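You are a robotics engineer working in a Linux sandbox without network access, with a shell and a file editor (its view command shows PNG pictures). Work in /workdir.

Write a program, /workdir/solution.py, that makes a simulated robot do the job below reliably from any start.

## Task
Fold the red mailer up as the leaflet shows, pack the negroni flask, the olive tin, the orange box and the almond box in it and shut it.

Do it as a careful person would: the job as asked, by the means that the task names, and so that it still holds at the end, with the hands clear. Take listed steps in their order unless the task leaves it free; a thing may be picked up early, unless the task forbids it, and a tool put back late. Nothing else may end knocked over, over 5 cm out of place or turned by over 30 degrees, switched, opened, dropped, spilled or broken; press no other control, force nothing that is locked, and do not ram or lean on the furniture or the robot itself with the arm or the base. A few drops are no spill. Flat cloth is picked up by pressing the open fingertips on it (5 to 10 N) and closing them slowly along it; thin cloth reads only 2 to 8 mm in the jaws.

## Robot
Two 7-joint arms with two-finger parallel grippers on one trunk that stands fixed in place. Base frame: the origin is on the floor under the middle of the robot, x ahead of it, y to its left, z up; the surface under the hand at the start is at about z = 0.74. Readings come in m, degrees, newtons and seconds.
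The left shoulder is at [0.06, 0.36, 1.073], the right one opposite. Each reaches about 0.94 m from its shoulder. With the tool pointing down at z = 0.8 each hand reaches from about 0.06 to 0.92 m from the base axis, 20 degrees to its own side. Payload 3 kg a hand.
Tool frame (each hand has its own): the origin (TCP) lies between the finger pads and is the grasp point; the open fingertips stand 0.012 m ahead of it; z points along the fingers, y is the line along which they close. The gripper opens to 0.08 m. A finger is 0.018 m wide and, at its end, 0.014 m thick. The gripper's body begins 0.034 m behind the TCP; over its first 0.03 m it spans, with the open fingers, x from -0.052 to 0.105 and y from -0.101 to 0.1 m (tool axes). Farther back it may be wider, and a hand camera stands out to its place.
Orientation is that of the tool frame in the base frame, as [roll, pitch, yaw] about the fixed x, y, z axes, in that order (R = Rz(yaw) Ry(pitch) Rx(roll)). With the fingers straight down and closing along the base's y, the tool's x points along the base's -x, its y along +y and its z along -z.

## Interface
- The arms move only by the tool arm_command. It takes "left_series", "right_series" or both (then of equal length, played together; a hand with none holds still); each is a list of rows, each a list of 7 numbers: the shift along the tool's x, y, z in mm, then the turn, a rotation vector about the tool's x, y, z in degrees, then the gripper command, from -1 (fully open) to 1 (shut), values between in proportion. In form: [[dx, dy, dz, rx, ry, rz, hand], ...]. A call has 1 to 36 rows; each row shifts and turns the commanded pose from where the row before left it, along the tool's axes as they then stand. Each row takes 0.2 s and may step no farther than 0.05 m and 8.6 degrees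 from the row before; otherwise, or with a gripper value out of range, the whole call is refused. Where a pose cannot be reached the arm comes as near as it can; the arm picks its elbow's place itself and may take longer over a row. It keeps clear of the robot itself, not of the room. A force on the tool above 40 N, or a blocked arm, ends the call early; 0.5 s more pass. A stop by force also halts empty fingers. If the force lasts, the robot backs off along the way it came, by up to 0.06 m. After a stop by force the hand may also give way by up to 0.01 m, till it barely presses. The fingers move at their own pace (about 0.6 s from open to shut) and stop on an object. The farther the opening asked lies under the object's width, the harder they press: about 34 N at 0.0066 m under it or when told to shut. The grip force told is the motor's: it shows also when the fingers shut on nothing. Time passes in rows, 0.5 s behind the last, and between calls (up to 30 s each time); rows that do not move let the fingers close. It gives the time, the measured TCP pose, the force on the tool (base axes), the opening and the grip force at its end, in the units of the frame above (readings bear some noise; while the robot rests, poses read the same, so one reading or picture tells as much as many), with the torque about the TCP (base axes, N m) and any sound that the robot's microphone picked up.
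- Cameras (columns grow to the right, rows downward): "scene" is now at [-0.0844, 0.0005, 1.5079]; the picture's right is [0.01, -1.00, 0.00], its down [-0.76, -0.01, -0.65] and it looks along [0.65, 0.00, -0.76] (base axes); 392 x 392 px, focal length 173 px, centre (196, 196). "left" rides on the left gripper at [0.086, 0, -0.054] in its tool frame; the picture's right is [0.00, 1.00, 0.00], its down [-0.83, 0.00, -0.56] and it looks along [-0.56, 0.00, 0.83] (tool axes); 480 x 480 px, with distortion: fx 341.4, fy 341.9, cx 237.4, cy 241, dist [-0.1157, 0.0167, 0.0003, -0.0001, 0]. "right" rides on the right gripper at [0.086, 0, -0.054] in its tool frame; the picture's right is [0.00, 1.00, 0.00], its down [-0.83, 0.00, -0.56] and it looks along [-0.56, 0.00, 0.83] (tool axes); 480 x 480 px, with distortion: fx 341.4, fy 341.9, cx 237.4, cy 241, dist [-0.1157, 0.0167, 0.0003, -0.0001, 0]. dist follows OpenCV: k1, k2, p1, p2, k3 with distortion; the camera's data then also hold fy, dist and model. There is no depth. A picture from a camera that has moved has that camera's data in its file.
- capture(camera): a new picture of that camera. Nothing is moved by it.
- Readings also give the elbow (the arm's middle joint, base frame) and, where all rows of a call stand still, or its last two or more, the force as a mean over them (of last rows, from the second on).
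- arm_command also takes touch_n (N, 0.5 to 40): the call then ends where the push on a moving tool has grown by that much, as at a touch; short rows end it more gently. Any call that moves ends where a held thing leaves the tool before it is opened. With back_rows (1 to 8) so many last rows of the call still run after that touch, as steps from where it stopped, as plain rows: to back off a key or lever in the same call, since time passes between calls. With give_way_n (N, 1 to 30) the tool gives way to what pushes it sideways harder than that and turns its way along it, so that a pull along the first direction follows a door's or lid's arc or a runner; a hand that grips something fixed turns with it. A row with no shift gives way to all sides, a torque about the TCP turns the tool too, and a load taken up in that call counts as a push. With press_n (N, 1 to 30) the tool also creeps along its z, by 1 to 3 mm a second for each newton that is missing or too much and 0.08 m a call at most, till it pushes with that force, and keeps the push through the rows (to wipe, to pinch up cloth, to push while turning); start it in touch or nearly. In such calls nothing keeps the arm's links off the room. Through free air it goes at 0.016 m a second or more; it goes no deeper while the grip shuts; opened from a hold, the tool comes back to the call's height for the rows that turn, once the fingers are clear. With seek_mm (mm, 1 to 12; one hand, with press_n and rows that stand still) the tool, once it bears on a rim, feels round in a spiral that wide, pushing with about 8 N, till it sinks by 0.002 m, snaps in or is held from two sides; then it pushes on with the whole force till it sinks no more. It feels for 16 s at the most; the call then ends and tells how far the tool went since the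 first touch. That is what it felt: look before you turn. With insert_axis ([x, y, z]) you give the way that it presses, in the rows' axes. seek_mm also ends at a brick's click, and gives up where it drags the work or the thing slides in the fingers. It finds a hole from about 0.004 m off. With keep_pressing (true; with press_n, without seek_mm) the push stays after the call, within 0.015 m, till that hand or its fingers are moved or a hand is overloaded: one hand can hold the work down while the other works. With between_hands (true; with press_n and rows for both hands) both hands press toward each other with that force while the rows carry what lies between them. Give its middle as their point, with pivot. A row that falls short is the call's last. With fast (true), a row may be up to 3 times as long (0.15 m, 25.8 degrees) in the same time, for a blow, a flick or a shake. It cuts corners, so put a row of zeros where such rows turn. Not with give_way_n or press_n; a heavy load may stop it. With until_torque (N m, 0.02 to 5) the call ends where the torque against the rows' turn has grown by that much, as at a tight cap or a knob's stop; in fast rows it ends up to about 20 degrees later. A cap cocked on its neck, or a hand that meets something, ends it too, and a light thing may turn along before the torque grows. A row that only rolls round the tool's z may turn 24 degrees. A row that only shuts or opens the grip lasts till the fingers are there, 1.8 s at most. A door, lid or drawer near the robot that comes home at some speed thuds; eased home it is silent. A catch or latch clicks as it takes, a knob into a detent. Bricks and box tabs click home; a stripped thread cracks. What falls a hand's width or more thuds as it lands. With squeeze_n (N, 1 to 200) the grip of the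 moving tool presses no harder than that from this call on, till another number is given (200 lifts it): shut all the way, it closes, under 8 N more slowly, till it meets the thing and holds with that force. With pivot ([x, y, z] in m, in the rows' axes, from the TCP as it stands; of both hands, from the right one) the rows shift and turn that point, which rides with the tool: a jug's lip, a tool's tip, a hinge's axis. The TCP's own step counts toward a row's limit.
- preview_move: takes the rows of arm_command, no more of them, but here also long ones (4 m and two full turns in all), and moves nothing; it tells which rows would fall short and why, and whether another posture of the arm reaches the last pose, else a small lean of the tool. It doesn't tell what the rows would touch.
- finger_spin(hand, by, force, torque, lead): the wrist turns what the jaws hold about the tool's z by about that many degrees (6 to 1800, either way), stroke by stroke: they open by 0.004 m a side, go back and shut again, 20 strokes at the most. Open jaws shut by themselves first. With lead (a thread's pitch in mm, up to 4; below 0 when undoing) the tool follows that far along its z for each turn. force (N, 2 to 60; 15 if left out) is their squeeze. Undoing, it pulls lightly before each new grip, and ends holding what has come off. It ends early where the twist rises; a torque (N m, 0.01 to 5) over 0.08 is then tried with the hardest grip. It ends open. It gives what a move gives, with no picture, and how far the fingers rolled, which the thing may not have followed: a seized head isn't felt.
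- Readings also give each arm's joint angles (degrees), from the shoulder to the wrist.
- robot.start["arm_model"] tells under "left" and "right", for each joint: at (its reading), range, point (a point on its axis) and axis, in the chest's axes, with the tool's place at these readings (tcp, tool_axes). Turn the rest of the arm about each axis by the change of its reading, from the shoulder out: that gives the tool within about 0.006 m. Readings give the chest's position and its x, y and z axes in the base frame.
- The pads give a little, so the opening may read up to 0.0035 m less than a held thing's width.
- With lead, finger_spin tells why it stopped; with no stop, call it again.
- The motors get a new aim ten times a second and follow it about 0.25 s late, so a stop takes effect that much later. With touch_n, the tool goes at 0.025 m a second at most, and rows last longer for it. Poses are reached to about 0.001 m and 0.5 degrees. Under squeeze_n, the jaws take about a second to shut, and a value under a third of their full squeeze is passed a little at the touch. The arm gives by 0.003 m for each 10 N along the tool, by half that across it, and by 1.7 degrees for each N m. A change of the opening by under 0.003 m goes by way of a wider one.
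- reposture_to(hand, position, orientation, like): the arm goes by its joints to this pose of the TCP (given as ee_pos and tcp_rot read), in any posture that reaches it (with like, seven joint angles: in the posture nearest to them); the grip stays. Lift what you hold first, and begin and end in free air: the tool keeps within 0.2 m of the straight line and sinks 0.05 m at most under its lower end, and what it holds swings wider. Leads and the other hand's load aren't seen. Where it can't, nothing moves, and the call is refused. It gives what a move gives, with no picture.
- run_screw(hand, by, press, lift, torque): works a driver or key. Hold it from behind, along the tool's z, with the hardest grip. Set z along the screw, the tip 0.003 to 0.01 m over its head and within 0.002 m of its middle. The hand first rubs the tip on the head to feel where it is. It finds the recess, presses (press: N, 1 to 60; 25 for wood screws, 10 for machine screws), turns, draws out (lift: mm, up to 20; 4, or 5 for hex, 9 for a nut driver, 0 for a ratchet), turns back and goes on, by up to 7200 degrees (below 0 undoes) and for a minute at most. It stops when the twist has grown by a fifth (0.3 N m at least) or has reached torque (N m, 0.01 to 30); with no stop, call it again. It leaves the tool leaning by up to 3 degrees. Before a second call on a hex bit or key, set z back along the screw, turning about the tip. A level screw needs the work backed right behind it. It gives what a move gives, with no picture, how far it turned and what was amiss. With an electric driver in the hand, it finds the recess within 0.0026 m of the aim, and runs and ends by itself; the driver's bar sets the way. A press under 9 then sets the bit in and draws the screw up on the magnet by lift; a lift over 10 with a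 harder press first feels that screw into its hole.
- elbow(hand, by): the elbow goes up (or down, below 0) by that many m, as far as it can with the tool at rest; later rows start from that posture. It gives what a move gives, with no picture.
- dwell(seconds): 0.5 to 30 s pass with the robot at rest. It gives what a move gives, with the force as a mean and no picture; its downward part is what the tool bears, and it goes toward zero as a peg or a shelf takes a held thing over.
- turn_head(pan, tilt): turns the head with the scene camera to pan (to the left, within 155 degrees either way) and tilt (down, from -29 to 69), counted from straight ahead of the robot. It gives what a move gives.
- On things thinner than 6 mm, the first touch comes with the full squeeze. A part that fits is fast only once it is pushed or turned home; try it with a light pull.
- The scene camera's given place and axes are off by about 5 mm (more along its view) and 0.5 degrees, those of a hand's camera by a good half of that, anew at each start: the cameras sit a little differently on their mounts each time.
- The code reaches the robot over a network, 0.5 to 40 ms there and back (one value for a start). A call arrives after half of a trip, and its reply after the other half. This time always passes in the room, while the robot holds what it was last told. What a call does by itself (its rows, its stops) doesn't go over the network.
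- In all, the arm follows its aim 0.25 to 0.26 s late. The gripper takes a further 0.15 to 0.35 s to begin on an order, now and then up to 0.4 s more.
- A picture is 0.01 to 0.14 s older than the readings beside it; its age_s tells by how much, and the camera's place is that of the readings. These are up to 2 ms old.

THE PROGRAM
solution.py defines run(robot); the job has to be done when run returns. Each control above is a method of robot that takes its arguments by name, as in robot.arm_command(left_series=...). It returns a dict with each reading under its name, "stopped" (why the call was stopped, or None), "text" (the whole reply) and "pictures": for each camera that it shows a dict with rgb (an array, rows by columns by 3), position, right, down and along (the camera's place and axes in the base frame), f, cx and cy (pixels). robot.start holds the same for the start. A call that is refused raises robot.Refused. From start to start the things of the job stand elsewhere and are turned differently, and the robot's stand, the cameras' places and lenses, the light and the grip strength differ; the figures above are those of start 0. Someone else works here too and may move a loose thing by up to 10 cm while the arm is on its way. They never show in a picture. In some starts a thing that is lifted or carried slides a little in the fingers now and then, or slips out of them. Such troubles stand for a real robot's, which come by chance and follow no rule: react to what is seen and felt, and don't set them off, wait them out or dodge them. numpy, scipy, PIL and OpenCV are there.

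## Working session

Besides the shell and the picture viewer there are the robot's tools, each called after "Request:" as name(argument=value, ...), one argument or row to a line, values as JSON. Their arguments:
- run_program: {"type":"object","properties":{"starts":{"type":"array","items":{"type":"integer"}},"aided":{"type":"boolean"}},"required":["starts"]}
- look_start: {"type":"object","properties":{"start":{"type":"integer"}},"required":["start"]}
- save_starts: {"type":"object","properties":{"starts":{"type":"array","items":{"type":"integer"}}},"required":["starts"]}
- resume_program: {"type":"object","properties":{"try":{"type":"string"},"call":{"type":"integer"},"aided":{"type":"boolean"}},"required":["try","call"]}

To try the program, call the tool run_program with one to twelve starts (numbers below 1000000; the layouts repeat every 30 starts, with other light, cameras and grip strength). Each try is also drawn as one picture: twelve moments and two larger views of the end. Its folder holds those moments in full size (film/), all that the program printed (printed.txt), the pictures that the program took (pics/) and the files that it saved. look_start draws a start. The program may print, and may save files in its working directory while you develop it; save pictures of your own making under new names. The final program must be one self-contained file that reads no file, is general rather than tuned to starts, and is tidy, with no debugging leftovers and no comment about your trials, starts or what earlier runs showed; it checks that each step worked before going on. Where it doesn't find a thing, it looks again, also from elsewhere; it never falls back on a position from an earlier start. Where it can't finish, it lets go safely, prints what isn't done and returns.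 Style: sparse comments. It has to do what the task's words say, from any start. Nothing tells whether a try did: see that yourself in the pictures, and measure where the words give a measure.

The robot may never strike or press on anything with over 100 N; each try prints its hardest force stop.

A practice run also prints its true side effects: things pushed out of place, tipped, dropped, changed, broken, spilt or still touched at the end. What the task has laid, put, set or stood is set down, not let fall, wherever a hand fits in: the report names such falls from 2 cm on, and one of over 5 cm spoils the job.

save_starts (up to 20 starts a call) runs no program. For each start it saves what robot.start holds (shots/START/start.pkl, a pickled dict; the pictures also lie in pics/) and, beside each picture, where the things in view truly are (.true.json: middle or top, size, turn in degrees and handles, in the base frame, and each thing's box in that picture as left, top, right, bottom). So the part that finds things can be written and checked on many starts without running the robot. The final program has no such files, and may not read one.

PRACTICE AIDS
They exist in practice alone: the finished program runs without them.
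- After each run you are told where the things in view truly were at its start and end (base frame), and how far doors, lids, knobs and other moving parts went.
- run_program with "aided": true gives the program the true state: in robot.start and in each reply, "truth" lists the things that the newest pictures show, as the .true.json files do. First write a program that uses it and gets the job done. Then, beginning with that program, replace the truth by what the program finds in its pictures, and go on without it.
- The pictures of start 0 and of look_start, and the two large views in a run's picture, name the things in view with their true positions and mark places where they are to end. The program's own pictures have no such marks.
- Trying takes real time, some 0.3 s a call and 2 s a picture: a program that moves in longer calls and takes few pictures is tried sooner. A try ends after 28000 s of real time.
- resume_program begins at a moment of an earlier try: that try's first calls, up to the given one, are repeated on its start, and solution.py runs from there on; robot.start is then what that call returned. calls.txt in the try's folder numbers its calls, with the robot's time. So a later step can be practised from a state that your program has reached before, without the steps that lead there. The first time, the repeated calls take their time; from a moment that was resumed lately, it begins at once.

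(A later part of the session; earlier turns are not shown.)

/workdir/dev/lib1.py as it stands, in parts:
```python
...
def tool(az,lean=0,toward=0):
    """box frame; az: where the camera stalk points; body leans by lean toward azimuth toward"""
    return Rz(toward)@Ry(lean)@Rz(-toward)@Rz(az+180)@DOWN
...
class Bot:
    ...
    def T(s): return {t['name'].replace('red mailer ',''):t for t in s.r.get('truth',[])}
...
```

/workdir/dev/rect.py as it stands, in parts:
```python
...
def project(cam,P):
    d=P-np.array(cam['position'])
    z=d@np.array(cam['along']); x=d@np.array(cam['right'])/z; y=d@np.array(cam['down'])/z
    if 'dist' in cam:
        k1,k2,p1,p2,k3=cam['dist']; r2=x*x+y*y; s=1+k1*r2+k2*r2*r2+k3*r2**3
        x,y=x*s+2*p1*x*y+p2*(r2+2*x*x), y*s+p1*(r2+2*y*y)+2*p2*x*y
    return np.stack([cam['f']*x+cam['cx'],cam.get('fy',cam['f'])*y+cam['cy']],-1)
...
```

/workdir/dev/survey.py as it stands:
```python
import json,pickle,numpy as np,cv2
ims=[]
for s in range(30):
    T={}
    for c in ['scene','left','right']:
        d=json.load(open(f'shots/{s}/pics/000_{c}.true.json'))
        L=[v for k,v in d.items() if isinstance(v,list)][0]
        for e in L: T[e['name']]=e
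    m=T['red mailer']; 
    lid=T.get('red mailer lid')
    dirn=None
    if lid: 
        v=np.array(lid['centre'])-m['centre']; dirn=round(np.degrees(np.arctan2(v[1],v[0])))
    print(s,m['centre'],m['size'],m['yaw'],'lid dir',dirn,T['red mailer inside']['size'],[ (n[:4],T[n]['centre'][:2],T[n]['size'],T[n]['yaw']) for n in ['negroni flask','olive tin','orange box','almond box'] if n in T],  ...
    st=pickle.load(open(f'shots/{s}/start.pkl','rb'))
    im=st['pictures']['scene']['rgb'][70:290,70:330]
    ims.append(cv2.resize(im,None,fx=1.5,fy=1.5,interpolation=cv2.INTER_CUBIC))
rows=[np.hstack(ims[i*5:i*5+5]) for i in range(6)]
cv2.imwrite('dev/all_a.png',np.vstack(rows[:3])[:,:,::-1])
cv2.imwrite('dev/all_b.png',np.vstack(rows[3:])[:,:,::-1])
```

View /workdir/start0/pics/000_scene.png

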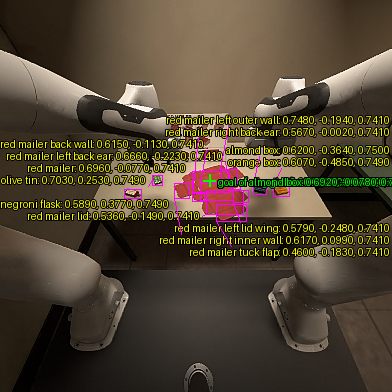

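```bash
cd /workdir; ls runs/017_start22 runs/017_start22/* runs/002_start1/*; cat dev/lg; cat dev/mont.py; cat runs/016_start22/log.txt; cat runs/015_start22/log.txt
```

```text
runs/017_start22/calls.txt
runs/017_start22/film.png
runs/017_start22/log.txt
runs/017_start22/printed.txt
runs/017_start22/solution.py
runs/017_start22/state.pkl

runs/002_start1/pics:
000_left.json
000_left.png
000_right.json
000_right.png
000_scene.json
000_scene.png

runs/017_start22:
calls.txt
film
film.png
log.txt
pics
printed.txt
solution.py
state.pkl

runs/017_start22/film:
00_0s.png
01_5s.png
02_5s.png
03_11s.png
04_16s.png
05_21s.png
06_21s.png
07_27s.png
08_32s.png
09_37s.png
10_37s.png
11_37s.png

runs/017_start22/pics:
000_left.json
000_left.png
000_right.json
000_right.png
000_scene.json
000_scene.png
002_left.json
002_left.png
026_left.json
026_left.png
033_left.json
033_left.png
038_left.json
038_left.png
#!/bin/bash
cd /workdir; date +%T; d=$(ls -d runs/* | tail -1); grep -v -E "^(left_|right_|chest|head|clock)" $d/log.txt | sed -E 's/ +/ /g; s/\[ /[/g; s/ \]/]/g'
import sys,cv2,glob,numpy as np
# usage: mont.py rundir pattern cols scale [rot]
d=sys.argv[1]; pat=sys.argv[2]; cols=int(sys.argv[3]); sc=float(sys.argv[4]); rot=len(sys.argv)>5
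fs=[]
for p in pat.split(','): fs+=sorted(glob.glob(f'{d}/{p}.png'))
fs=[f for f in fs if '/000_' not in f]
ims=[]
for f in fs:
    i=cv2.imread(f)
    if rot and 'scene' not in f: i=cv2.rotate(i,cv2.ROTATE_180)
    i=cv2.resize(i,(int(480*sc),int(480*sc*i.shape[0]/i.shape[1])),interpolation=cv2.INTER_CUBIC if sc>1 else cv2.INTER_AREA)
    i=(255*(i/255.)**0.7).astype(np.uint8)
    cv2.putText(i,f.split('/')[-1][:-4],(4,14),0,0.5,(0,255,255),1); ims.append(i)
while len(ims)%cols: ims.append(np.zeros_like(ims[0]))
cv2.imwrite('/workdir/dev/v.png',np.vstack([np.hstack(ims[i:i+cols]) for i in range(0,len(ims),cols)]))
frame [556.8 -22.2] -167.75 0.9
4 press l[   0.2 -131.     3.9]F[0.2 0.8 0.1] r[-0.6 -0.5  7.6]F[ 5.8  1.1 20. ] box[0 0 1] y-168 t0 
14 edge l[   0.2 -127.2    0.9]F[ 0.  -7.1  1.2] r[-1.3  0.1  7.6]F[ 5.2  1.  18.6] box[-1  0  1] y-168 t0 
15 A up l[   0.8 -126.2    6. ]F[ 0.3 -5.   0. ] r[-1.6  0.5  7.6]F[ 4.6  3.1 19.7] box[-1  1  1] y-168 t0 fw=9
16 B in l[  -0.6 -126.3    6.1]F[-1.9 -7.   0.9] box[-1  1  1] y-168 t0 fw=1
17 both l[  -0.3 -125.4    1.1]F[-0.1 -6.9 -0.5] box[-1  1  1] y-168 t0 fw=1
ex 2.00458002347942
19 (16, 12, 7) l[  -0.1 -123.9    5.9]F[-0.7 -9.8 -0.3] box[-2  2  1] y-168 t0 fw=7
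20 (24, 25, 8) l[  -0.6 -119.9   12. ]F[ -1.5 -11.8  -1.5] box[-2  4  1] y-168 t0 fw=12
21 (34, 30, 10) l[   0.5 -109.2   19. ]F[ 0.2  0.5 -0.2] box[-2  4  1] y-168 t0 
22 (45, 30, 12) l[  -0.1 -101.9   25.5]F[-0.5 -0.4  0.1] box[-2  4  1] y-168 t0 
aborted
frame [556.8 -22.2] -167.75 0.9
4 press l[  29.9 -130.3    4.7]F[-0.1 -0.5  0. ] r[-0.5  0.2  7.9]F[ 6.   0.6 20. ] box[0 0 1] y-168 t0 
13 edge l[  30.1 -125.4    2.1]F[  1.2 -10.8   2.7] r[-1.6  0.9  7.7]F[ 5.3  2.5 21.8] box[-1  1  1] y-168 t0 
14 15 l[  30.2 -123.6   14.5]F[-1.  -9.6 -1.4] box[-1  2  1] y-167 t0 fw=12
15 30 l[  30.1 -113.5   29.5]F[0.2 1.  0.3] box[-2  2  1] y-167 t0 fw=4
16 45 l[  30.1 -104.6   41.7]F[0.9 0.4 0.3] box[-2  2  1] y-167 t0 fw=4
17 free l[  29.7 -133.5   16.7]F[ 0.5  0.2 -0.3] box[-2  2  1] y-167 t0 fw=4
19 75 l[ 30.1 -79.1  39.3]F[0.3 0.1 0.4] r[-2.3 -0.3  7.7]F[ 3.5  4.2 20.6] box[-2  0  1] y-167 t0 fw=4
21 back l[  29.9 -107.5   14.2]F[ 0.  -0.4 -0.6] box[-2  0  1] y-167 t0 fw=4
26 100 l[ 30.2 -60.3  41.4]F[ 0.5 -0.2 -0.3] box[-1  0  1] y-167 t0 fw=4
28 back l[  30.  -102.6   22.2]F[-0.1 -0.6 -0.4] box[-2 -1  1] y-167 t0 fw=4
30 100 l[ 30.5 -59.6  41.2]F[0.3 0.5 0.6] box[-2 -1  1] y-167 t0 fw=4
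30 held l[ 30.5 -59.6  41.1]F[-0.6  0.  -0.5] box[-2 -1  1] y-167 t0 fw=4
32 back l[  30.4 -103.    22.3]F[-0.2  0.5 -0.4] box[-2 -1  1] y-167 t0 fw=4
38 125 l[ 30.7 -42.7  36.4]F[-0.2  0.5 -0.4] box[-2  0  2] y-167 t0 fw=4
40 back l[ 30.7 -95.5  30.3]F[-0.   0.3 -0.6] box[-2  0  2] y-167 t0 fw=4
42 145 l[ 30.1 -31.7  26.3]F[ 0.3 -0.1  0.4] box[-2  0  2] y-167 t0 fw=4
44 back l[ 30.3 -89.1  35.6]F[ 0.5 -0.4  0.4] box[-3  0  2] y-167 t0 fw=4
46 165 l[ 30.3 -24.6  14.6]F[-0.1  0.   0.7] box[-3  0  2] y-167 t0 fw=4
48 back l[ 30.6 -81.4  38.7]F[-0.2  0.7 -0.6] box[-3  0  2] y-167 t0 fw=4
49 later l[ 30.6 -81.4  38.7]F[ 0.8 -1.   0.5] r[-1.4 49.4  7.8]F[ 3.7 -0.6 20.5] box[-3  0  2] y-167 t0 fw=4
```

```bash
cd /workdir; python3 dev/mont.py runs/016_start22 'pics/*' 3 0.9 r; ls runs/016_start22/pics; ls runs/013_start22/pics runs/014_start22/pics runs/004_start11/pics
```

```text
000_left.json
000_left.png
000_right.json
000_right.png
000_scene.json
000_scene.png
002_left.json
002_left.png
021_left.json
021_left.png
027_scene.json
027_scene.png
runs/004_start11/pics:
000_left.json
000_left.png
000_right.json
000_right.png
000_scene.json
000_scene.png
003_left.json
003_left.png
006_left.json
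006_left.png
008_left.json
008_left.png
010_left.json
010_left.png
013_left.json
013_left.png
015_left.json
015_left.png

runs/013_start22/pics:
000_left.json
000_left.png
000_right.json
000_right.png
000_scene.json
000_scene.png
002_left.json
002_left.png
026_left.json
026_left.png
075_left.json
075_left.png

runs/014_start22/pics:
000_left.json
000_left.png
000_right.json
000_right.png
000_scene.json
000_scene.png
002_left.json
002_left.png
062_left.json
062_left.png
```

View /workdir/runs/016_start22/film.png

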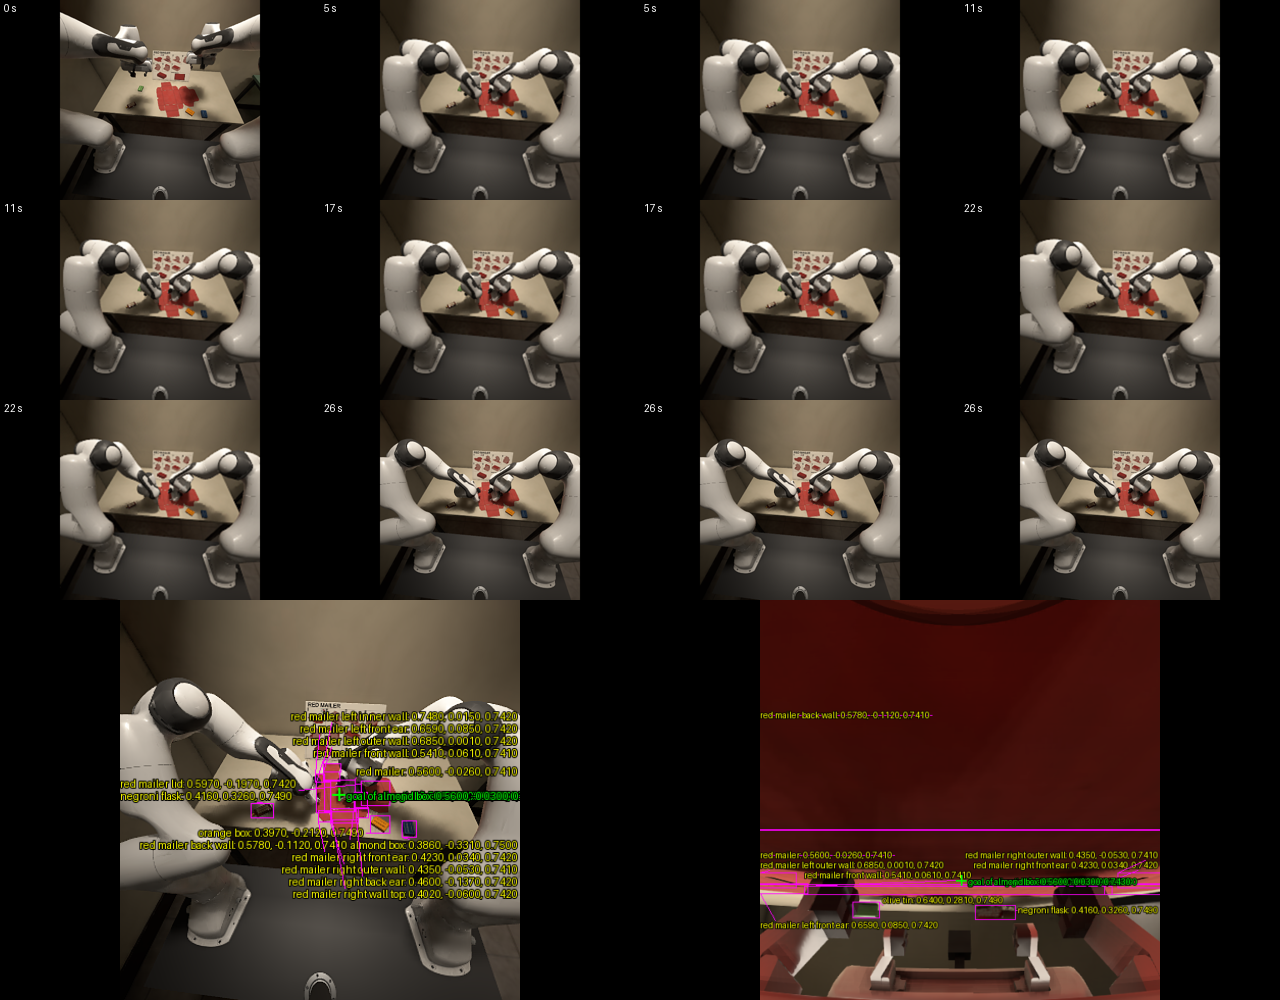

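```bash
cd /workdir; cat runs/014_start22/log.txt | cut -c1-200; sed -n '/^def main/,$p' runs/014_start22/solution.py; cat runs/013_start22/log.txt | cut -c1-200; python3 dev/survey.py 2>/dev/null | head -40
```

```text
frame [556.8 -22.2] -167.75 0.9
4 press l[  30.6 -130.3    4.5]F[-0.1 -0.5  0. ] r[ -3.1 -10.   13.6]F[ 5.6 -2.2 34.4] box[0 0 2] y-168 t0 
13 edge l[  30.4 -126.7    2.2]F[  0.4 -11.    3.4] r[-3.5 -9.9 13.7]F[ 3.3 -3.1 33.6] box[0 0 2] y-168 t0 
14 10 l[  30.6 -126.4   10.2]F[-0.7 -9.5 -0.4] box[0 0 4] y-168 t2 bw=2 fw=1
15 20 l[  30.7 -125.    19.1]F[  3.4 -13.3   1. ] box[0 1 5] y-168 t4 bw=4 fw=5
16 30 l[  30.4 -121.9   27.6]F[  1.9 -15.9   0.9] box[-1  2  6] y-168 t4 bw=4 fw=13
17 40 l[  30.2 -115.6   37.1]F[  2.5 -14.    3.3] box[-1  2  4] y-168 t2 bw=2 fw=29
18 free l[  30.6 -135.    17. ]F[0.  0.1 0.3] box[-1  2  2] y-168 t0 fw=11
20 75 l[ 28.8 -85.   48.6]F[  3.6 -18.4  26.3] r[-5.9 -3.1 13.1]F[ 0.3  8.5 30.5] box[-3  8  1] y-168 t0 fw=63
22 back l[  29.1 -112.1   19.7]F[  2.8 -17.5   7.7] box[-3  8  1] y-168 t0 fw=23
27 100 l[ 30.  -60.2  40.8]F[-0.2  0.  -0.6] box[-1 43  2] y-168 t0 fw=22
29 back l[ 29.6 -99.5  25.8]F[-0.8  0.4  0.8] box[-1 43  2] y-168 t0 fw=22
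31 100 l[ 30.1 -60.1  41. ]F[-0.1  0.6  0.1] box[-1 43  2] y-168 t0 fw=22
31 held l[ 30.1 -60.1  41. ]F[-0.8 -0.5  0.1] box[-2 43  2] y-168 t0 fw=22
33 back l[ 29.8 -99.3  26.2]F[-0.2 -0.1  1.2] box[-2 43  2] y-168 t0 fw=22
35 125 l[ 29.4 -42.1  35.2]F[0.6 0.2 0.2] box[-2 43  2] y-168 t0 fw=22
37 back l[ 29.4 -91.8  33.1]F[0.6 0.4 0.7] box[-2 43  2] y-168 t0 fw=22
39 145 l[ 30.3 -31.7  25.7]F[ 0.1 -0.7  0.2] box[-2 43  2] y-168 t0 fw=22
41 back l[ 29.5 -84.7  36.4]F[ 0.3 -0.5  0.7] box[-2 43  2] y-168 t0 fw=22
43 165 l[ 29.5 -24.8  13. ]F[-0.2 -0.4 -0.4] box[-2 43  2] y-168 t0 fw=22
45 back l[ 30.2 -75.9  39.4]F[-0.5 -0.4  0.8] box[-2 43  2] y-168 t0 fw=22
46 later l[ 30.2 -75.9  39.4]F[ 0.6 -0.1  0.4] r[-3.7 38.3 13.5]F[ 4.3 -6.2 34.3] box[-2 44  2] y-168 t0 fw=22
def main(robot):
    b=Bot(robot); fit_flat(b)
    b.move(right=[((0,20,150),tool(90,45,90),-1),((0,-10,20),)],left=[((30,-140,100),tool(-90),1),((30,-131,15),)])
    b.cap('left')
    R=tool(-90,10,90)
    b.move(right=[((0,-10,12),)],left=[((30,-130,4.4),R)],step=4); b.move(right=[((0,-10,0),)],step=1); b.st('press')
    b.settle('left',2.4)
    for i in range(12):
        b.rel('left',[0,1 if i else 3,0],step=1)
        if b.force('left')[1]<-10: break
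    b.st('edge')
    p0=b.tip('left',True)[0]
    def arc(th): return p0+[0,56*(1-cosd(th)),56*sind(th)]
    for a0,a1 in [(0,10),(10,20),(20,30),(30,40)]:
        b.go('left',*[(arc(t),) for t in np.linspace(a0,a1,3)[1:]]); b.st(a1,['left'])
    b.go('left',(arc(30),),(arc(20)-[0,3,0],),(arc(15)-[0,15,0],),step=3); b.st('free',['left'])
    def push(th,r=45,ln=35):
        c=np.array([30,-59-r*cosd(th)-1.5*sind(th),1.5+r*sind(th)-1.5*cosd(th)])
        return c-9*np.array([0,cosd(ln),sind(ln)]),tool(-90,ln,-90)
    b.go('left',((30,-135,15),tool(-90,35,-90)),((30,-130,8),),step=5)
    b.go('left',((30,-115,8),),push(30),push(45),push(60),push(75),step=5); b.st('75')
    def back(top):
        rest=top*0.55-12
        b.go('left',*[push(t,ln=min(35,35-(t-90)*.4)) for t in np.linspace(top,rest,6)],step=6); meanF(b,'left'); b.st('back',['left']); return rest
    rest=back(75)
    b.go('right',((0,-10,14),),step=4); b.go('right',((0,40,20),),((0,40,12),),step=15); b.go('right',((0,40,0),),step=2)
    for top,hold in ((100,0),(100,20),(125,0),(145,0),(165,0)):
        b.go('left',*[push(t,ln=min(35,35-(t-90)*.4)) for t in np.linspace(rest,top,8)],step=8); meanF(b,'left'); b.st(top,['left'])
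        if hold: b.r=robot.dwell(seconds=hold); b.st('held',['left'])
        rest=back(top)
    b.cap('left')
    b.r=robot.dwell(seconds=20); b.st('later')
frame [556.8 -22.2] -167.75 0.9
4 press l[  30.5 -131.    14.7]F[-0.1 -0.2 -0.2] r[-1.7 40.1  8.8]F[ 2.7 -0.8 21.1] box[0 0 1] y-168 t0 
16 edge l[  30.2 -125.2    2.1]F[  1.4 -10.6   2.9] r[-2.3 41.6  8.8]F[ 2.1  1.5 22. ] box[-1  1  2] y-168 t0 
17 15 l[  30.2 -124.3   15.1]F[  0.4 -10.2  -0.3] box[-1  2  4] y-168 t3 bw=3 fw=4
18 25 l[  30.5 -122.7   23.5]F[  0.2 -15.1   1.3] box[-1  2  6] y-168 t4 bw=4 fw=8
19 35 l[  30.2 -119.6   32.8]F[  0.2 -19.    2.1] box[-1  3  7] y-168 t6 bw=6 fw=14
20 45 l[  30.  -107.6   41.7]F[ 0.3 -9.2  3.1] box[-1  4  1] y-168 t0 fw=41 low=1 row=1
21 55 l[ 30.5 -96.5  48.8]F[0.9 0.  0.2] box[-1  4  1] y-168 t0 fw=18 low=1 row=1
23 free l[  29.7 -129.3   24.1]F[-0.6 -0.8 -1. ] box[-1  4  1] y-168 t0 fw=18 low=1 row=1
25 in l[  30.2 -114.7    9.1]F[-0.5 -0.6  0.3] box[-1  4  1] y-168 t0 fw=19 low=1 row=1
28 45 l[ 30.4 -95.4  22.3]F[ 1.  -6.8  2. ] box[-1  4  2] y-168 t0 fw=44 row=1
30 60 l[ 30.2 -87.7  29.3]F[ 2.1 -6.8  0.7] box[-1  4  2] y-168 t0 fw=54 row=1
31 back l[  30.4 -106.2    5.4]F[  4.5 -10.2  10.2] box[-1  4  1] y-168 t0 fw=24 row=1
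35 60 l[ 30.5 -88.   28.6]F[ 0.2 -6.5  2.2] box[-1  4  1] y-168 t0 fw=54 row=1
37 75 l[ 30.3 -78.3  32.4]F[ 0.3 -3.  -0.9] box[-1  4  8] y-168 t6 bw=6 fw=51 row=1
38 back l[  30.2 -101.1   10.7]F[ 1. -1.  0.] box[-1  4  2] y-168 t0 fw=32 row=1
42 75 l[ 30.4 -77.7  33. ]F[ 0.2 -3.5 -0.2] box[-1  4  8] y-168 t6 bw=6 fw=51 row=1
44 90 l[ 30.2 -68.4  34.4]F[ 0.1 -4.5 -1.8] box[-1  5 14] y-168 t13 bw=13 fw=45 low=2 row=2
45 back l[ 30.3 -95.7  20.3]F[-0.2 -0.9 -1.1] box[-1  4  5] y-168 t3 bw=3 fw=36 low=1 row=1
49 90 l[ 30.4 -68.4  34.3]F[-0.3 -4.3 -1.4] box[-1  5 15] y-168 t13 bw=13 fw=45 low=2 row=2
51 105 l[ 29.5 -61.7  34.2]F[ -0.4 -12.3   0.7] box[-1  6 18] y-168 t16 bw=16 fw=50 low=2 row=2
52 back l[ 30.3 -87.8  26.9]F[-0.4 -0.8 -0.6] box[-1  4  8] y-168 t7 bw=7 fw=38 low=2 row=2
56 105 l[ 29.  -60.5  35.2]F[ 0.1 -8.3  0.4] box[-1  5 10] y-168 t9 bw=9 fw=86 low=1 row=2
58 120 l[ 29.  -52.3  31.2]F[-0.5 -8.4  0.9] box[-1  5  9] y-168 t8 bw=8 fw=111 low=1 row=2
59 back l[ 30.1 -80.1  32.3]F[-0.1 -0.5 -0.5] box[-1  4  2] y-168 t1 bw=1 fw=64 low=1 row=1
60 later l[ 30.2 -80.   32.2]F[ 0.5 -1.3 -0.4] r[-3.2 44.3  8.9]F[-0.   5.1 20.5] box[-1  4  2] y-168 t1 bw=1 fw=64 low=1 row=1
0 [0.696, -0.077, 0.741] [0.196, 0.118, 0.003] 114.0 lid dir -156 [0.152, 0.091] [('negr', [0.589, 0.377], [0.095, 0.044, 0.019], -108.0), ('oliv', [0.703, 0.253], [0.07, 0.046, 0.019], 22.0), ('oran', [0.607, -0.485], [0.07, 0.046, 0.018], 102.0), ('almo', [0.62, -0.364], [0.068, 0.044, 0.02], 73.0)] []
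1 [0.524, 0.119, 0.741] [0.196, 0.118, 0.003] -124.0 lid dir -34 [0.152, 0.091] [('negr', [0.482, 0.385], [0.095, 0.044, 0.019], 120.0), ('oliv', [0.627, 0.371], [0.07, 0.046, 0.019], 56.0), ('oran', [0.628, -0.357], [0.07, 0.046, 0.018], -168.0), ('almo', [0.502, -0.233], [0.068, 0.044, 0.02], 27.0)] []
2 [0.454, -0.107, 0.741] [0.196, 0.118, 0.003] -91.0 lid dir None [0.152, 0.091] [('negr', [0.493, 0.258], [0.095, 0.044, 0.019], -28.0), ('oliv', [0.633, 0.197], [0.07, 0.046, 0.019], 147.0), ('oran', [0.477, -0.439], [0.07, 0.046, 0.018], -60.0), ('almo', [0.674, -0.435], [0.068, 0.044, 0.02], 10.0)] []
3 [0.534, -0.081, 0.741] [0.196, 0.118, 0.003] -38.0 lid dir 52 [0.152, 0.091] [('negr', [0.605, 0.351], [0.095, 0.044, 0.019], -92.0), ('oliv', [0.516, 0.182], [0.07, 0.046, 0.019], 35.0), ('oran', [0.685, -0.347], [0.07, 0.046, 0.018], 180.0), ('almo', [0.45, -0.316], [0.068, 0.044, 0.02], 88.0)] []
4 [0.663, 0.06, 0.741] [0.196, 0.118, 0.003] 74.0 lid dir 164 [0.152, 0.091] [('negr', [0.754, 0.317], [0.095, 0.044, 0.019], 24.0), ('oliv', [0.753, 0.45], [0.07, 0.046, 0.019], -129.0), ('oran', [0.559, -0.325], [0.07, 0.046, 0.018], 124.0), ('almo', [0.688, -0.201], [0.068, 0.044, 0.02], -81.0)] []
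5 [0.53, -0.036, 0.741] [0.196, 0.118, 0.003] 153.0 lid dir -117 [0.152, 0.091] [('negr', [0.469, 0.287], [0.095, 0.044, 0.019], 148.0), ('oliv', [0.678, 0.28], [0.07, 0.046, 0.019], 39.0), ('oran', [0.753, -0.289], [0.07, 0.046, 0.018], 155.0), ('almo', [0.47, -0.42], [0.068, 0.044, 0.02], 77.0)] []
6 [0.598, -0.064, 0.741] [0.196, 0.118, 0.003] -114.0 lid dir -24 [0.152, 0.091] [('negr', [0.692, 0.31], [0.095, 0.044, 0.019], 144.0), ('oliv', [0.812, 0.279], [0.07, 0.046, 0.019], -68.0), ('oran', [0.808, -0.352], [0.07, 0.046, 0.018], 170.0), ('almo', [0.588, -0.369], [0.068, 0.044, 0.02], 154.0)] []
7 [0.668, -0.166, 0.741] [0.196, 0.118, 0.003] -3.0 lid dir 87 [0.152, 0.091] [('negr', [0.498, 0.148], [0.095, 0.044, 0.019], 34.0), ('oliv', [0.628, 0.185], [0.07, 0.046, 0.019], 133.0), ('oran', [0.712, -0.486], [0.07, 0.046, 0.018], 122.0), ('almo', [0.626, -0.362], [0.068, 0.044, 0.02], 29.0)] []
8 [0.597, -0.049, 0.741] [0.196, 0.118, 0.003] -116.0 lid dir None [0.152, 0.091] [('negr', [0.632, 0.28], [0.095, 0.044, 0.019], 123.0), ('oliv', [0.889, 0.238], [0.07, 0.046, 0.019], -144.0), ('oran', [0.804, -0.325], [0.07, 0.046, 0.018], 145.0), ('almo', [0.596, -0.473], [0.068, 0.044, 0.02], 112.0)] []
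9 [0.558, -0.069, 0.741] [0.196, 0.118, 0.003] -113.0 lid dir None [0.152, 0.091] [('negr', [0.62, 0.362], [0.095, 0.044, 0.019], 163.0), ('oliv', [0.677, 0.205], [0.07, 0.046, 0.019], 125.0), ('oran', [0.712, -0.36], [0.07, 0.046, 0.018], -31.0), ('almo', [0.505, -0.383], [0.068, 0.044, 0.02], 136.0)] []
10 [0.577, 0.024, 0.741] [0.196, 0.118, 0.003] -122.0 lid dir -32 [0.152, 0.091] [('negr', [0.716, 0.309], [0.095, 0.044, 0.019], -116.0), ('oliv', [0.575, 0.299], [0.07, 0.046, 0.019], -113.0), ('oran', [0.739, -0.256], [0.07, 0.046, 0.018], -158.0), ('almo', [0.623, -0.301], [0.068, 0.044, 0.02], -175.0)] []
11 [0.482, -0.016, 0.741] [0.196, 0.118, 0.003] -97.0 lid dir None [0.152, 0.091] [('negr', [0.531, 0.361], [0.095, 0.044, 0.019], -60.0), ('oliv', [0.663, 0.245], [0.07, 0.046, 0.019], -61.0), ('oran', [0.517, -0.364], [0.07, 0.046, 0.018], -146.0), ('almo', [0.693, -0.383], [0.068, 0.044, 0.02], -96.0)] []
12 [0.505, 0.055, 0.741] [0.196, 0.118, 0.003] -107.0 lid dir None [0.152, 0.091] [('negr', [0.6, 0.336], [0.095, 0.044, 0.019], 157.0), ('oliv', [0.757, 0.274], [0.07, 0.046, 0.019], -150.0), ('oran', [0.639, -0.25], [0.07, 0.046, 0.018], 51.0), ('almo', [0.459, -0.272], [0.068, 0.044, 0.02], -121.0)] []
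13 [0.539, 0.025, 0.741] [0.196, 0.118, 0.003] -110.0 lid dir None [0.152, 0.091] [('negr', [0.726, 0.251], [0.095, 0.044, 0.019], -168.0), ('oliv', [0.629, 0.337], [0.07, 0.046, 0.019], 82.0), ('oran', [0.618, -0.362], [0.07, 0.046, 0.018], -161.0), ('almo', [0.48, -0.393], [0.068, 0.044, 0.02], 56.0)] []
14 [0.511, -0.052, 0.741] [0.196, 0.118, 0.003] -86.0 lid dir None [0.152, 0.091] [('negr', [0.588, 0.373], [0.095, 0.044, 0.019], 129.0), ('oliv', [0.765, 0.184], [0.07, 0.046, 0.019], 129.0), ('oran', [0.582, -0.336], [0.07, 0.046, 0.018], 66.0), ('almo', [0.712, -0.239], [0.068, 0.044, 0.02], -107.0)] []
15 [0.494, -0.079, 0.741] [0.196, 0.118, 0.003] -89.0 lid dir None [0.152, 0.091] [('negr', [0.483, 0.219], [0.095, 0.044, 0.019], 116.0), ('oliv', [0.688, 0.105], [0.07, 0.046, 0.019], -56.0), ('oran', [0.537, -0.531], [0.07, 0.046, 0.018], -124.0), ('almo', [0.507, -0.377], [0.068, 0.044, 0.02], 47.0)] []
16 [0.484, -0.066, 0.741] [0.196, 0.118, 0.003] -89.0 lid dir None [0.152, 0.091] [('negr', [0.538, 0.268], [0.095, 0.044, 0.019], 165.0), ('oliv', [0.625, 0.176], [0.07, 0.046, 0.019], -91.0), ('oran', [0.506, -0.338], [0.07, 0.046, 0.018], -160.0), ('almo', [0.475, -0.489], [0.068, 0.044, 0.02], -18.0)] []
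17 [0.614, -0.158, 0.741] [0.196, 0.118, 0.003] -89.0 lid dir None [0.152, 0.091] [('negr', [0.583, 0.148], [0.095, 0.044, 0.019], 19.0), ('oliv', [0.763, 0.081], [0.07, 0.046, 0.019], 68.0), ('oran', [0.796, -0.448], [0.07, 0.046, 0.018], -156.0), ('almo', [0.692, -0.44], [0.068, 0.044, 0.02], 15.0)] []
18 [0.525, -0.013, 0.741] [0.196, 0.118, 0.003] -118.0 lid dir -29 [0.152, 0.091] [('negr', [0.436, 0.285], [0.095, 0.044, 0.019], -116.0), ('oliv', [0.523, 0.274], [0.07, 0.046, 0.019], -105.0), ('oran', [0.414, -0.34], [0.07, 0.046, 0.018], -151.0), ('almo', [0.652, -0.284], [0.068, 0.044, 0.02], -75.0)] []
19 [0.624, -0.098, 0.741] [0.196, 0.118, 0.003] 138.0 lid dir -132 [0.152, 0.091] [('negr', [0.548, 0.143], [0.095, 0.044, 0.019], 168.0), ('oliv', [0.628, 0.234], [0.07, 0.046, 0.019], -155.0), ('oran', [0.726, -0.37], [0.07, 0.046, 0.018], -159.0), ('almo', [0.581, -0.451], [0.068, 0.044, 0.02], 57.0)] []
20 [0.55, 0.012, 0.741] [0.196, 0.118, 0.003] -118.0 lid dir None [0.152, 0.091] [('negr', [0.655, 0.39], [0.095, 0.044, 0.019], -53.0), ('oliv', [0.744, 0.269], [0.07, 0.046, 0.019], -104.0), ('oran', [0.597, -0.293], [0.07, 0.046, 0.018], -34.0), ('almo', [0.615, -0.42], [0.068, 0.044, 0.02], 142.0)] []
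21 [0.565, -0.113, 0.741] [0.196, 0.118, 0.003] -109.0 lid dir None [0.152, 0.091] [('negr', [0.532, 0.224], [0.095, 0.044, 0.019], 40.0), ('oliv', [0.709, 0.163], [0.07, 0.046, 0.019], -68.0), ('oran', [0.777, -0.347], [0.07, 0.046, 0.018], 61.0), ('almo', [0.589, -0.538], [0.068, 0.044, 0.02], 15.0)] []
22 [0.557, -0.022, 0.741] [0.196, 0.118, 0.003] -168.0 lid dir -78 [0.152, 0.091] [('negr', [0.416, 0.326], [0.095, 0.044, 0.019], 128.0), ('oliv', [0.64, 0.281], [0.07, 0.046, 0.019], -6.0), ('oran', [0.397, -0.212], [0.07, 0.046, 0.018], 54.0), ('almo', [0.386, -0.331], [0.068, 0.044, 0.02], 0.0)] []
23 [0.539, -0.025, 0.741] [0.196, 0.118, 0.003] -79.0 lid dir None [0.152, 0.091] [('negr', [0.499, 0.277], [0.095, 0.044, 0.019], -122.0), ('oliv', [0.609, 0.222], [0.07, 0.046, 0.019], -24.0), ('oran', [0.834, -0.36], [0.07, 0.046, 0.018], -87.0), ('almo', [0.754, -0.286], [0.068, 0.044, 0.02], 92.0)] []
24 [0.545, -0.141, 0.741] [0.196, 0.118, 0.003] -107.0 lid dir None [0.152, 0.091] [('negr', [0.567, 0.25], [0.095, 0.044, 0.019], 8.0), ('oliv', [0.719, 0.113], [0.07, 0.046, 0.019], -53.0), ('oran', [0.533, -0.511], [0.07, 0.046, 0.018], -49.0), ('almo', [0.647, -0.423], [0.068, 0.044, 0.02], 121.0)] []
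25 [0.582, -0.057, 0.741] [0.196, 0.118, 0.003] -54.0 lid dir None [0.152, 0.091] [('negr', [0.597, 0.5], [0.095, 0.044, 0.019], -45.0), ('oliv', [0.789, 0.296], [0.07, 0.046, 0.019], 109.0), ('oran', [0.715, -0.324], [0.07, 0.046, 0.018], 3.0), ('almo', [0.572, -0.295], [0.068, 0.044, 0.02], -90.0)] []
26 [0.697, -0.198, 0.741] [0.196, 0.118, 0.003] 81.0 lid dir 171 [0.152, 0.091] [('negr', [0.844, 0.192], [0.095, 0.044, 0.019], -172.0), ('oliv', [0.609, 0.154], [0.07, 0.046, 0.019], -106.0), ('oran', [0.611, -0.526], [0.07, 0.046, 0.018], 22.0), ('almo', [0.534, -0.394], [0.068, 0.044, 0.02], -119.0)] []
27 [0.537, -0.193, 0.741] [0.196, 0.118, 0.003] -79.0 lid dir None [0.152, 0.091] [('negr', [0.492, 0.279], [0.095, 0.044, 0.019], -50.0), ('oliv', [0.63, 0.131], [0.07, 0.046, 0.019], -117.0), ('oran', [0.735, -0.383], [0.07, 0.046, 0.018], -83.0), ('almo', [0.58, -0.496], [0.068, 0.044, 0.02], 64.0)] []
28 [0.553, 0.053, 0.741] [0.196, 0.118, 0.003] -89.0 lid dir None [0.152, 0.091] [('negr', [0.751, 0.405], [0.095, 0.044, 0.019], -67.0), ('oliv', [0.704, 0.268], [0.07, 0.046, 0.019], -156.0), ('oran', [0.647, -0.288], [0.07, 0.046, 0.018], -16.0), ('almo', [0.754, -0.207], [0.068, 0.044, 0.02], 130.0)] []
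29 [0.465, 0.074, 0.741] [0.196, 0.118, 0.003] -83.0 lid dir None [0.152, 0.091] [('negr', [0.449, 0.361], [0.095, 0.044, 0.019], -1.0), ('oliv', [0.66, 0.369], [0.07, 0.046, 0.019], 124.0), ('oran', [0.75, -0.156], [0.07, 0.046, 0.018], 153.0), ('almo', [0.497, -0.37], [0.068, 0.044, 0.02], 150.0)] []
```

```bash
cd /workdir; cat dev/rect.py; python3 - <<'E'
import pickle
s=pickle.load(open('shots/11/start.pkl','rb'))
print({k:(v if k not in('pictures','arm_model','text') else '...') for k,v in s.items()})
print(s['arm_model']['left'])
print({k:v for k,v in s['pictures']['left'].items() if k!='rgb'})
print({k:v for k,v in s['pictures']['scene'].items() if k!='rgb'})
E
```

```text
import json,pickle,numpy as np,cv2
def project(cam,P):
    d=P-np.array(cam['position'])
    z=d@np.array(cam['along']); x=d@np.array(cam['right'])/z; y=d@np.array(cam['down'])/z
    if 'dist' in cam:
        k1,k2,p1,p2,k3=cam['dist']; r2=x*x+y*y; s=1+k1*r2+k2*r2*r2+k3*r2**3
        x,y=x*s+2*p1*x*y+p2*(r2+2*x*x), y*s+p1*(r2+2*y*y)+2*p2*x*y
    return np.stack([cam['f']*x+cam['cx'],cam.get('fy',cam['f'])*y+cam['cy']],-1)
if __name__=='__main__':
    d='runs/004_start11/pics/010_left'
    cam=json.load(open(d+'.json')); im=cv2.imread(d+'.png')
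    a=np.radians(-97); X=np.array([np.cos(a),np.sin(a),0]);Y=np.array([-np.sin(a),np.cos(a),0]);c=np.array([0.482,-0.016,0.742])
    k=3
    xs=np.arange(-240*k,240*k)/k/1000; ys=np.arange(300*k,-130*k,-1)/k/1000
    P=c+xs[None,:,None]*X+ys[:,None,None]*Y
    uv=project(cam,P).astype(np.float32)
    o=cv2.remap(im,uv[...,0],uv[...,1],cv2.INTER_CUBIC)
    o=np.clip(o*1.6,0,255).astype(np.uint8)
    for x in range(-240,240,20):
        cv2.putText(o,str(x),((x+240)*k-10,12),0,0.4,(255,255,255))
        for y in range(-120,300,20): cv2.circle(o,((x+240)*k,(300-y)*k),1,(255,255,0),-1)
    for y in range(-120,300,20): cv2.putText(o,str(y),(0,(300-y)*k+4),0,0.4,(255,255,255))
    cv2.imwrite('dev/v.png',o)
{'stopped': None, 'text': '...', 'clock': 0.0, 'left_ee_pos': [0.5855, 0.2122, 1.0318], 'left_tcp_rot': [-180.0, 0.0, -180.0], 'left_contact_force': [-0.1, 0.5, -0.4], 'left_moment': [-0.04, 0.03, 0.02], 'left_grip_width': 0.0798, 'left_grasp_force': 0.0, 'left_joint angles': [10.7, 2.1, 5.1, 122.0, -0.2, 55.9, 15.9], 'left_elbow': [0.1513, 0.3349, 1.3866], 'right_ee_pos': [0.5838, -0.2162, 1.0257], 'right_tcp_rot': [180.0, 0.0, 180.0], 'right_contact_force': [-0.1, -0.1, 0.3], 'right_moment': [0.02, 0.0, 0.01], 'right_grip_width': 0.08, 'right_grasp_force': 0.0, 'right_joint angles': [10.6, 2.0, 4.8, 123.1, -0.2, 54.9, 15.4], 'right_elbow': [0.1498, -0.3361, 1.3819], 'chest position': [-0.0, 0.0001, 1.073], 'chest axes': [[1.0, 0.0004, 0.0], [-0.0004, 1.0, 0.0], [0.0, 0.0, 1.0]], 'head pan, tilt': [-1.6, 52.9], 'pictures': '...', 'arm_model': '...'}
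{'at': [10.68, 2.1, 5.06, 122.04, -0.22, 55.88, 15.88], 'range': [[-164.0, 164.0], [-99.0, 99.0], [-164.0, 164.0], [6.0, 174.0], [-164.0, 164.0], [-33.0, 179.0], [-209.0, 119.0]], 'point': [[0.06, 0.36, 0.0], [0.06, 0.36, 0.0], [0.0714, 0.3579, 0.3158], [0.1507, 0.3355, 0.3128], [0.5011, 0.2362, 0.1657], [0.5011, 0.2362, 0.1657], [0.5857, 0.2122, 0.0587]], 'axis': [[0.0, 0.0, -1.0], [0.1854, 0.9827, 0.0], [-0.036, 0.0068, -0.9993], [0.2712, 0.9625, -0.0032], [-0.7963, 0.2263, 0.561], [0.2734, 0.9619, 0.0], [0.0001, 0.0, 1.0]], 'slides': [False, False, False, False, False, False, False], 'tcp': [0.5857, 0.2122, -0.0413], 'tool_axes': [[-1.0, -0.0003, 0.0001], [-0.0003, 1.0, 0.0], [-0.0001, 0.0, -1.0]]}
{'position': array([0.4991, 0.2123, 1.0857]), 'right': array([-1.3e-03,  1.0e+00, -6.0e-04]), 'down': array([0.8264, 0.0014, 0.5631]), 'along': array([ 5.631e-01,  2.000e-04, -8.264e-01]), 'f': 341.4, 'cx': 237.4, 'cy': 241.0, 'fy': 341.9, 'dist': array([-1.157e-01,  1.670e-02,  3.000e-04, -1.000e-04,  0.000e+00]), 'model': 'radial', 'age_s': 0.032}
{'position': array([-0.0877, -0.0021,  1.5034]), 'right': array([-0.0268, -0.9996,  0.    ]), 'down': array([-0.7975,  0.0214, -0.6029]), 'along': array([ 0.6027, -0.0162, -0.7978]), 'f': 190.9, 'cx': 196.0, 'cy': 196.0, 'age_s': 0.03}
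```

```bash
cd /workdir; cat > dev/arm.py <<'E'
import pickle,numpy as np,sys
sys.path.insert(0,'/workdir/dev')
from lib1 import *
S=pickle.load(open('/workdir/shots/11/start.pkl','rb'))
def rod(a,t):
    K=np.array([[0,-a[2],a[1]],[a[2],0,-a[0]],[-a[1],a[0],0]]); return np.eye(3)+np.sin(t)*K+(1-np.cos(t))*K@K
def fk(h,q):
    m=S['arm_model'][h]; R=np.eye(3); t=np.array([0,0,1.073]); P=[];A=[]
    for p,a,q0,qi in zip(np.array(m['point']),np.array(m['axis']),m['at'],q):
        a=a/np.linalg.norm(a); P.append(R@p+t); A.append(R@a)
        r=rod(a,np.radians(qi-q0)); t=t+R@(p-r@p); R=R@r
    return R@np.array(m['tcp'])+t, R@np.array(m['tool_axes']).T, np.array(P),np.array(A)
def ik(h,p,R,q=None,it=150,null=0.1):
    m=S['arm_model'][h]; rg=np.array(m['range']); home=np.array(m['at']); q=home.copy() if q is None else np.array(q,float)
    for i in range(it):
        x,Q,P,A=fk(h,q); e=np.r_[p-x,0.3*Rot.from_matrix(R@Q.T).as_rotvec()]
        J=np.vstack([np.cross(A,x-P).T,0.3*A.T]); Ji=J.T@np.linalg.inv(J@J.T+1e-4*np.eye(6))
        u=(q-rg.mean(1))/(rg[:,1]-rg[:,0])*2
        d=Ji@e-(np.eye(7)-Ji@J)@(u**7*0.5+0.1*np.radians(q-home)*[1,0,1,0,.3,0,0])*(null if i<it-15 else 0)
        d*=min(1,0.2/np.abs(d).max()); q=np.clip(q+np.degrees(d),rg[:,0],rg[:,1])
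    return q,np.linalg.norm(e)*1000,P
def chk(h,tip,R,q=None,tag=''):
    q,e,P=ik(h,np.array(tip)/1000-R[:,2]*.012,R,q); rg=np.array(S['arm_model'][h]['range'])
    print(tag,h,np.round(q).astype(int),'err %.0f'%e,'margin %.0f'%np.minimum(q-rg[:,0],rg[:,1]-q).min(),'elbow',np.round(P[3],2),'wrist',np.round(P[4],2)); return q
if __name__=='__main__':
    for x in (330,400,470):
      for y in (0,-100):
        for ln in (45,60,-40):
            chk('left',(x,y,740),tool(90,ln,180),tag=(x,y,ln))
E
python3 dev/arm.py
cat > dev/top.py <<'E'
import sys,pickle,json,numpy as np,cv2
sys.path.insert(0,'/workdir/dev')
from rect import project
def top(cam,im,k=2.0):
    xs=np.arange(1000,200,-k)/1000; ys=np.arange(700,-700,-k)/1000
    P=np.zeros((len(xs),len(ys),3)); P[...,0]=xs[:,None]; P[...,1]=ys[None]; P[...,2]=0.741
    uv=project(cam,P).astype(np.float32); o=cv2.remap(im,uv[...,0],uv[...,1],cv2.INTER_CUBIC)
    for x in range(300,1000,100):
        cv2.putText(o,str(x),(0,int((1000-x)/k)+4),0,0.35,(255,255,0))
        for y in range(-600,700,100): cv2.circle(o,(int((700-y)/k),int((1000-x)/k)),1,(255,255,0),-1)
    return o
if __name__=='__main__':
    L=[]
    for n in sys.argv[1:]:
        c=pickle.load(open(f'/workdir/shots/{n}/start.pkl','rb'))['pictures']['scene']; o=top(c,c['rgb'][...,::-1].copy()); cv2.putText(o,n,(40,20),0,.6,(0,255,255)); L.append(o)
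    cv2.imwrite('/workdir/dev/v.png',np.vstack([np.hstack(L[i:i+2]) for i in range(0,len(L),2)]))
E
python3 dev/top.py 11 14 16 28
```

```text
(330, 0, 45) left [  37   30   24  141 -110   51   70] err 0 margin 33 elbow [0.22 0.2  1.31] wrist [0.23 0.03 0.95]
(330, 0, 60) left [  41   36   27  141 -112   72   78] err 0 margin 33 elbow [0.22 0.17 1.28] wrist [0.18 0.02 0.92]
(330, 0, -40) left [ 22  38  21 122  16  54 -61] err 0 margin 52 elbow [0.29 0.24 1.27] wrist [0.41 0.04 0.96]
(330, -100, 45) left [ 45  38  23 126 -99  53  61] err 0 margin 48 elbow [0.21 0.16 1.28] wrist [ 0.23 -0.06  0.95]
(330, -100, 60) left [  49   42   25  126 -105   71   69] err 0 margin 48 elbow [0.21 0.13 1.26] wrist [ 0.18 -0.07  0.92]
(330, -100, -40) left [ 27  47  25 106  13  58 -51] err 0 margin 52 elbow [0.3  0.2  1.23] wrist [ 0.42 -0.04  0.95]
(400, 0, 45) left [  34   32   19  135 -114   46   66] err 0 margin 39 elbow [0.24 0.21 1.3 ] wrist [0.3  0.04 0.95]
(400, 0, 60) left [  38   36   21  137 -118   66   75] err 0 margin 37 elbow [0.24 0.18 1.28] wrist [0.25 0.02 0.92]
(400, 0, -40) left [ 20  44  19 110  12  62 -61] err 0 margin 55 elbow [0.31 0.24 1.25] wrist [0.48 0.04 0.96]
(400, -100, 45) left [  43   39   18  121 -102   47   57] err 0 margin 53 elbow [0.23 0.16 1.27] wrist [ 0.3  -0.05  0.95]
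(400, -100, 60) left [  47   43   20  121 -109   65   66] err 0 margin 53 elbow [0.23 0.14 1.25] wrist [ 0.25 -0.06  0.92]
(400, -100, -40) left [ 26  53  22  94  10  66 -52] err 0 margin 46 elbow [0.31 0.2  1.2 ] wrist [ 0.49 -0.05  0.95]
(470, 0, 45) left [  33   35   13  128 -117   40   62] err 0 margin 46 elbow [0.26 0.21 1.29] wrist [0.37 0.04 0.95]
(470, 0, 60) left [  36   38   15  130 -123   59   72] err 0 margin 41 elbow [0.25 0.19 1.27] wrist [0.32 0.03 0.92]
(470, 0, -40) left [ 19  50  17  95   8  70 -61] err 0 margin 49 elbow [0.33 0.24 1.21] wrist [0.55 0.04 0.96]
(470, -100, 45) left [  42   42   13  114 -103   41   52] err 0 margin 57 elbow [0.25 0.17 1.25] wrist [ 0.36 -0.05  0.94]
(470, -100, 60) left [  45   45   14  115 -113   58   63] err 0 margin 51 elbow [0.24 0.15 1.24] wrist [ 0.32 -0.06  0.92]
(470, -100, -40) left [ 26  61  20  76   8  76 -53] err 0 margin 38 elbow [0.33 0.2  1.16] wrist [ 0.56 -0.05  0.95]
```

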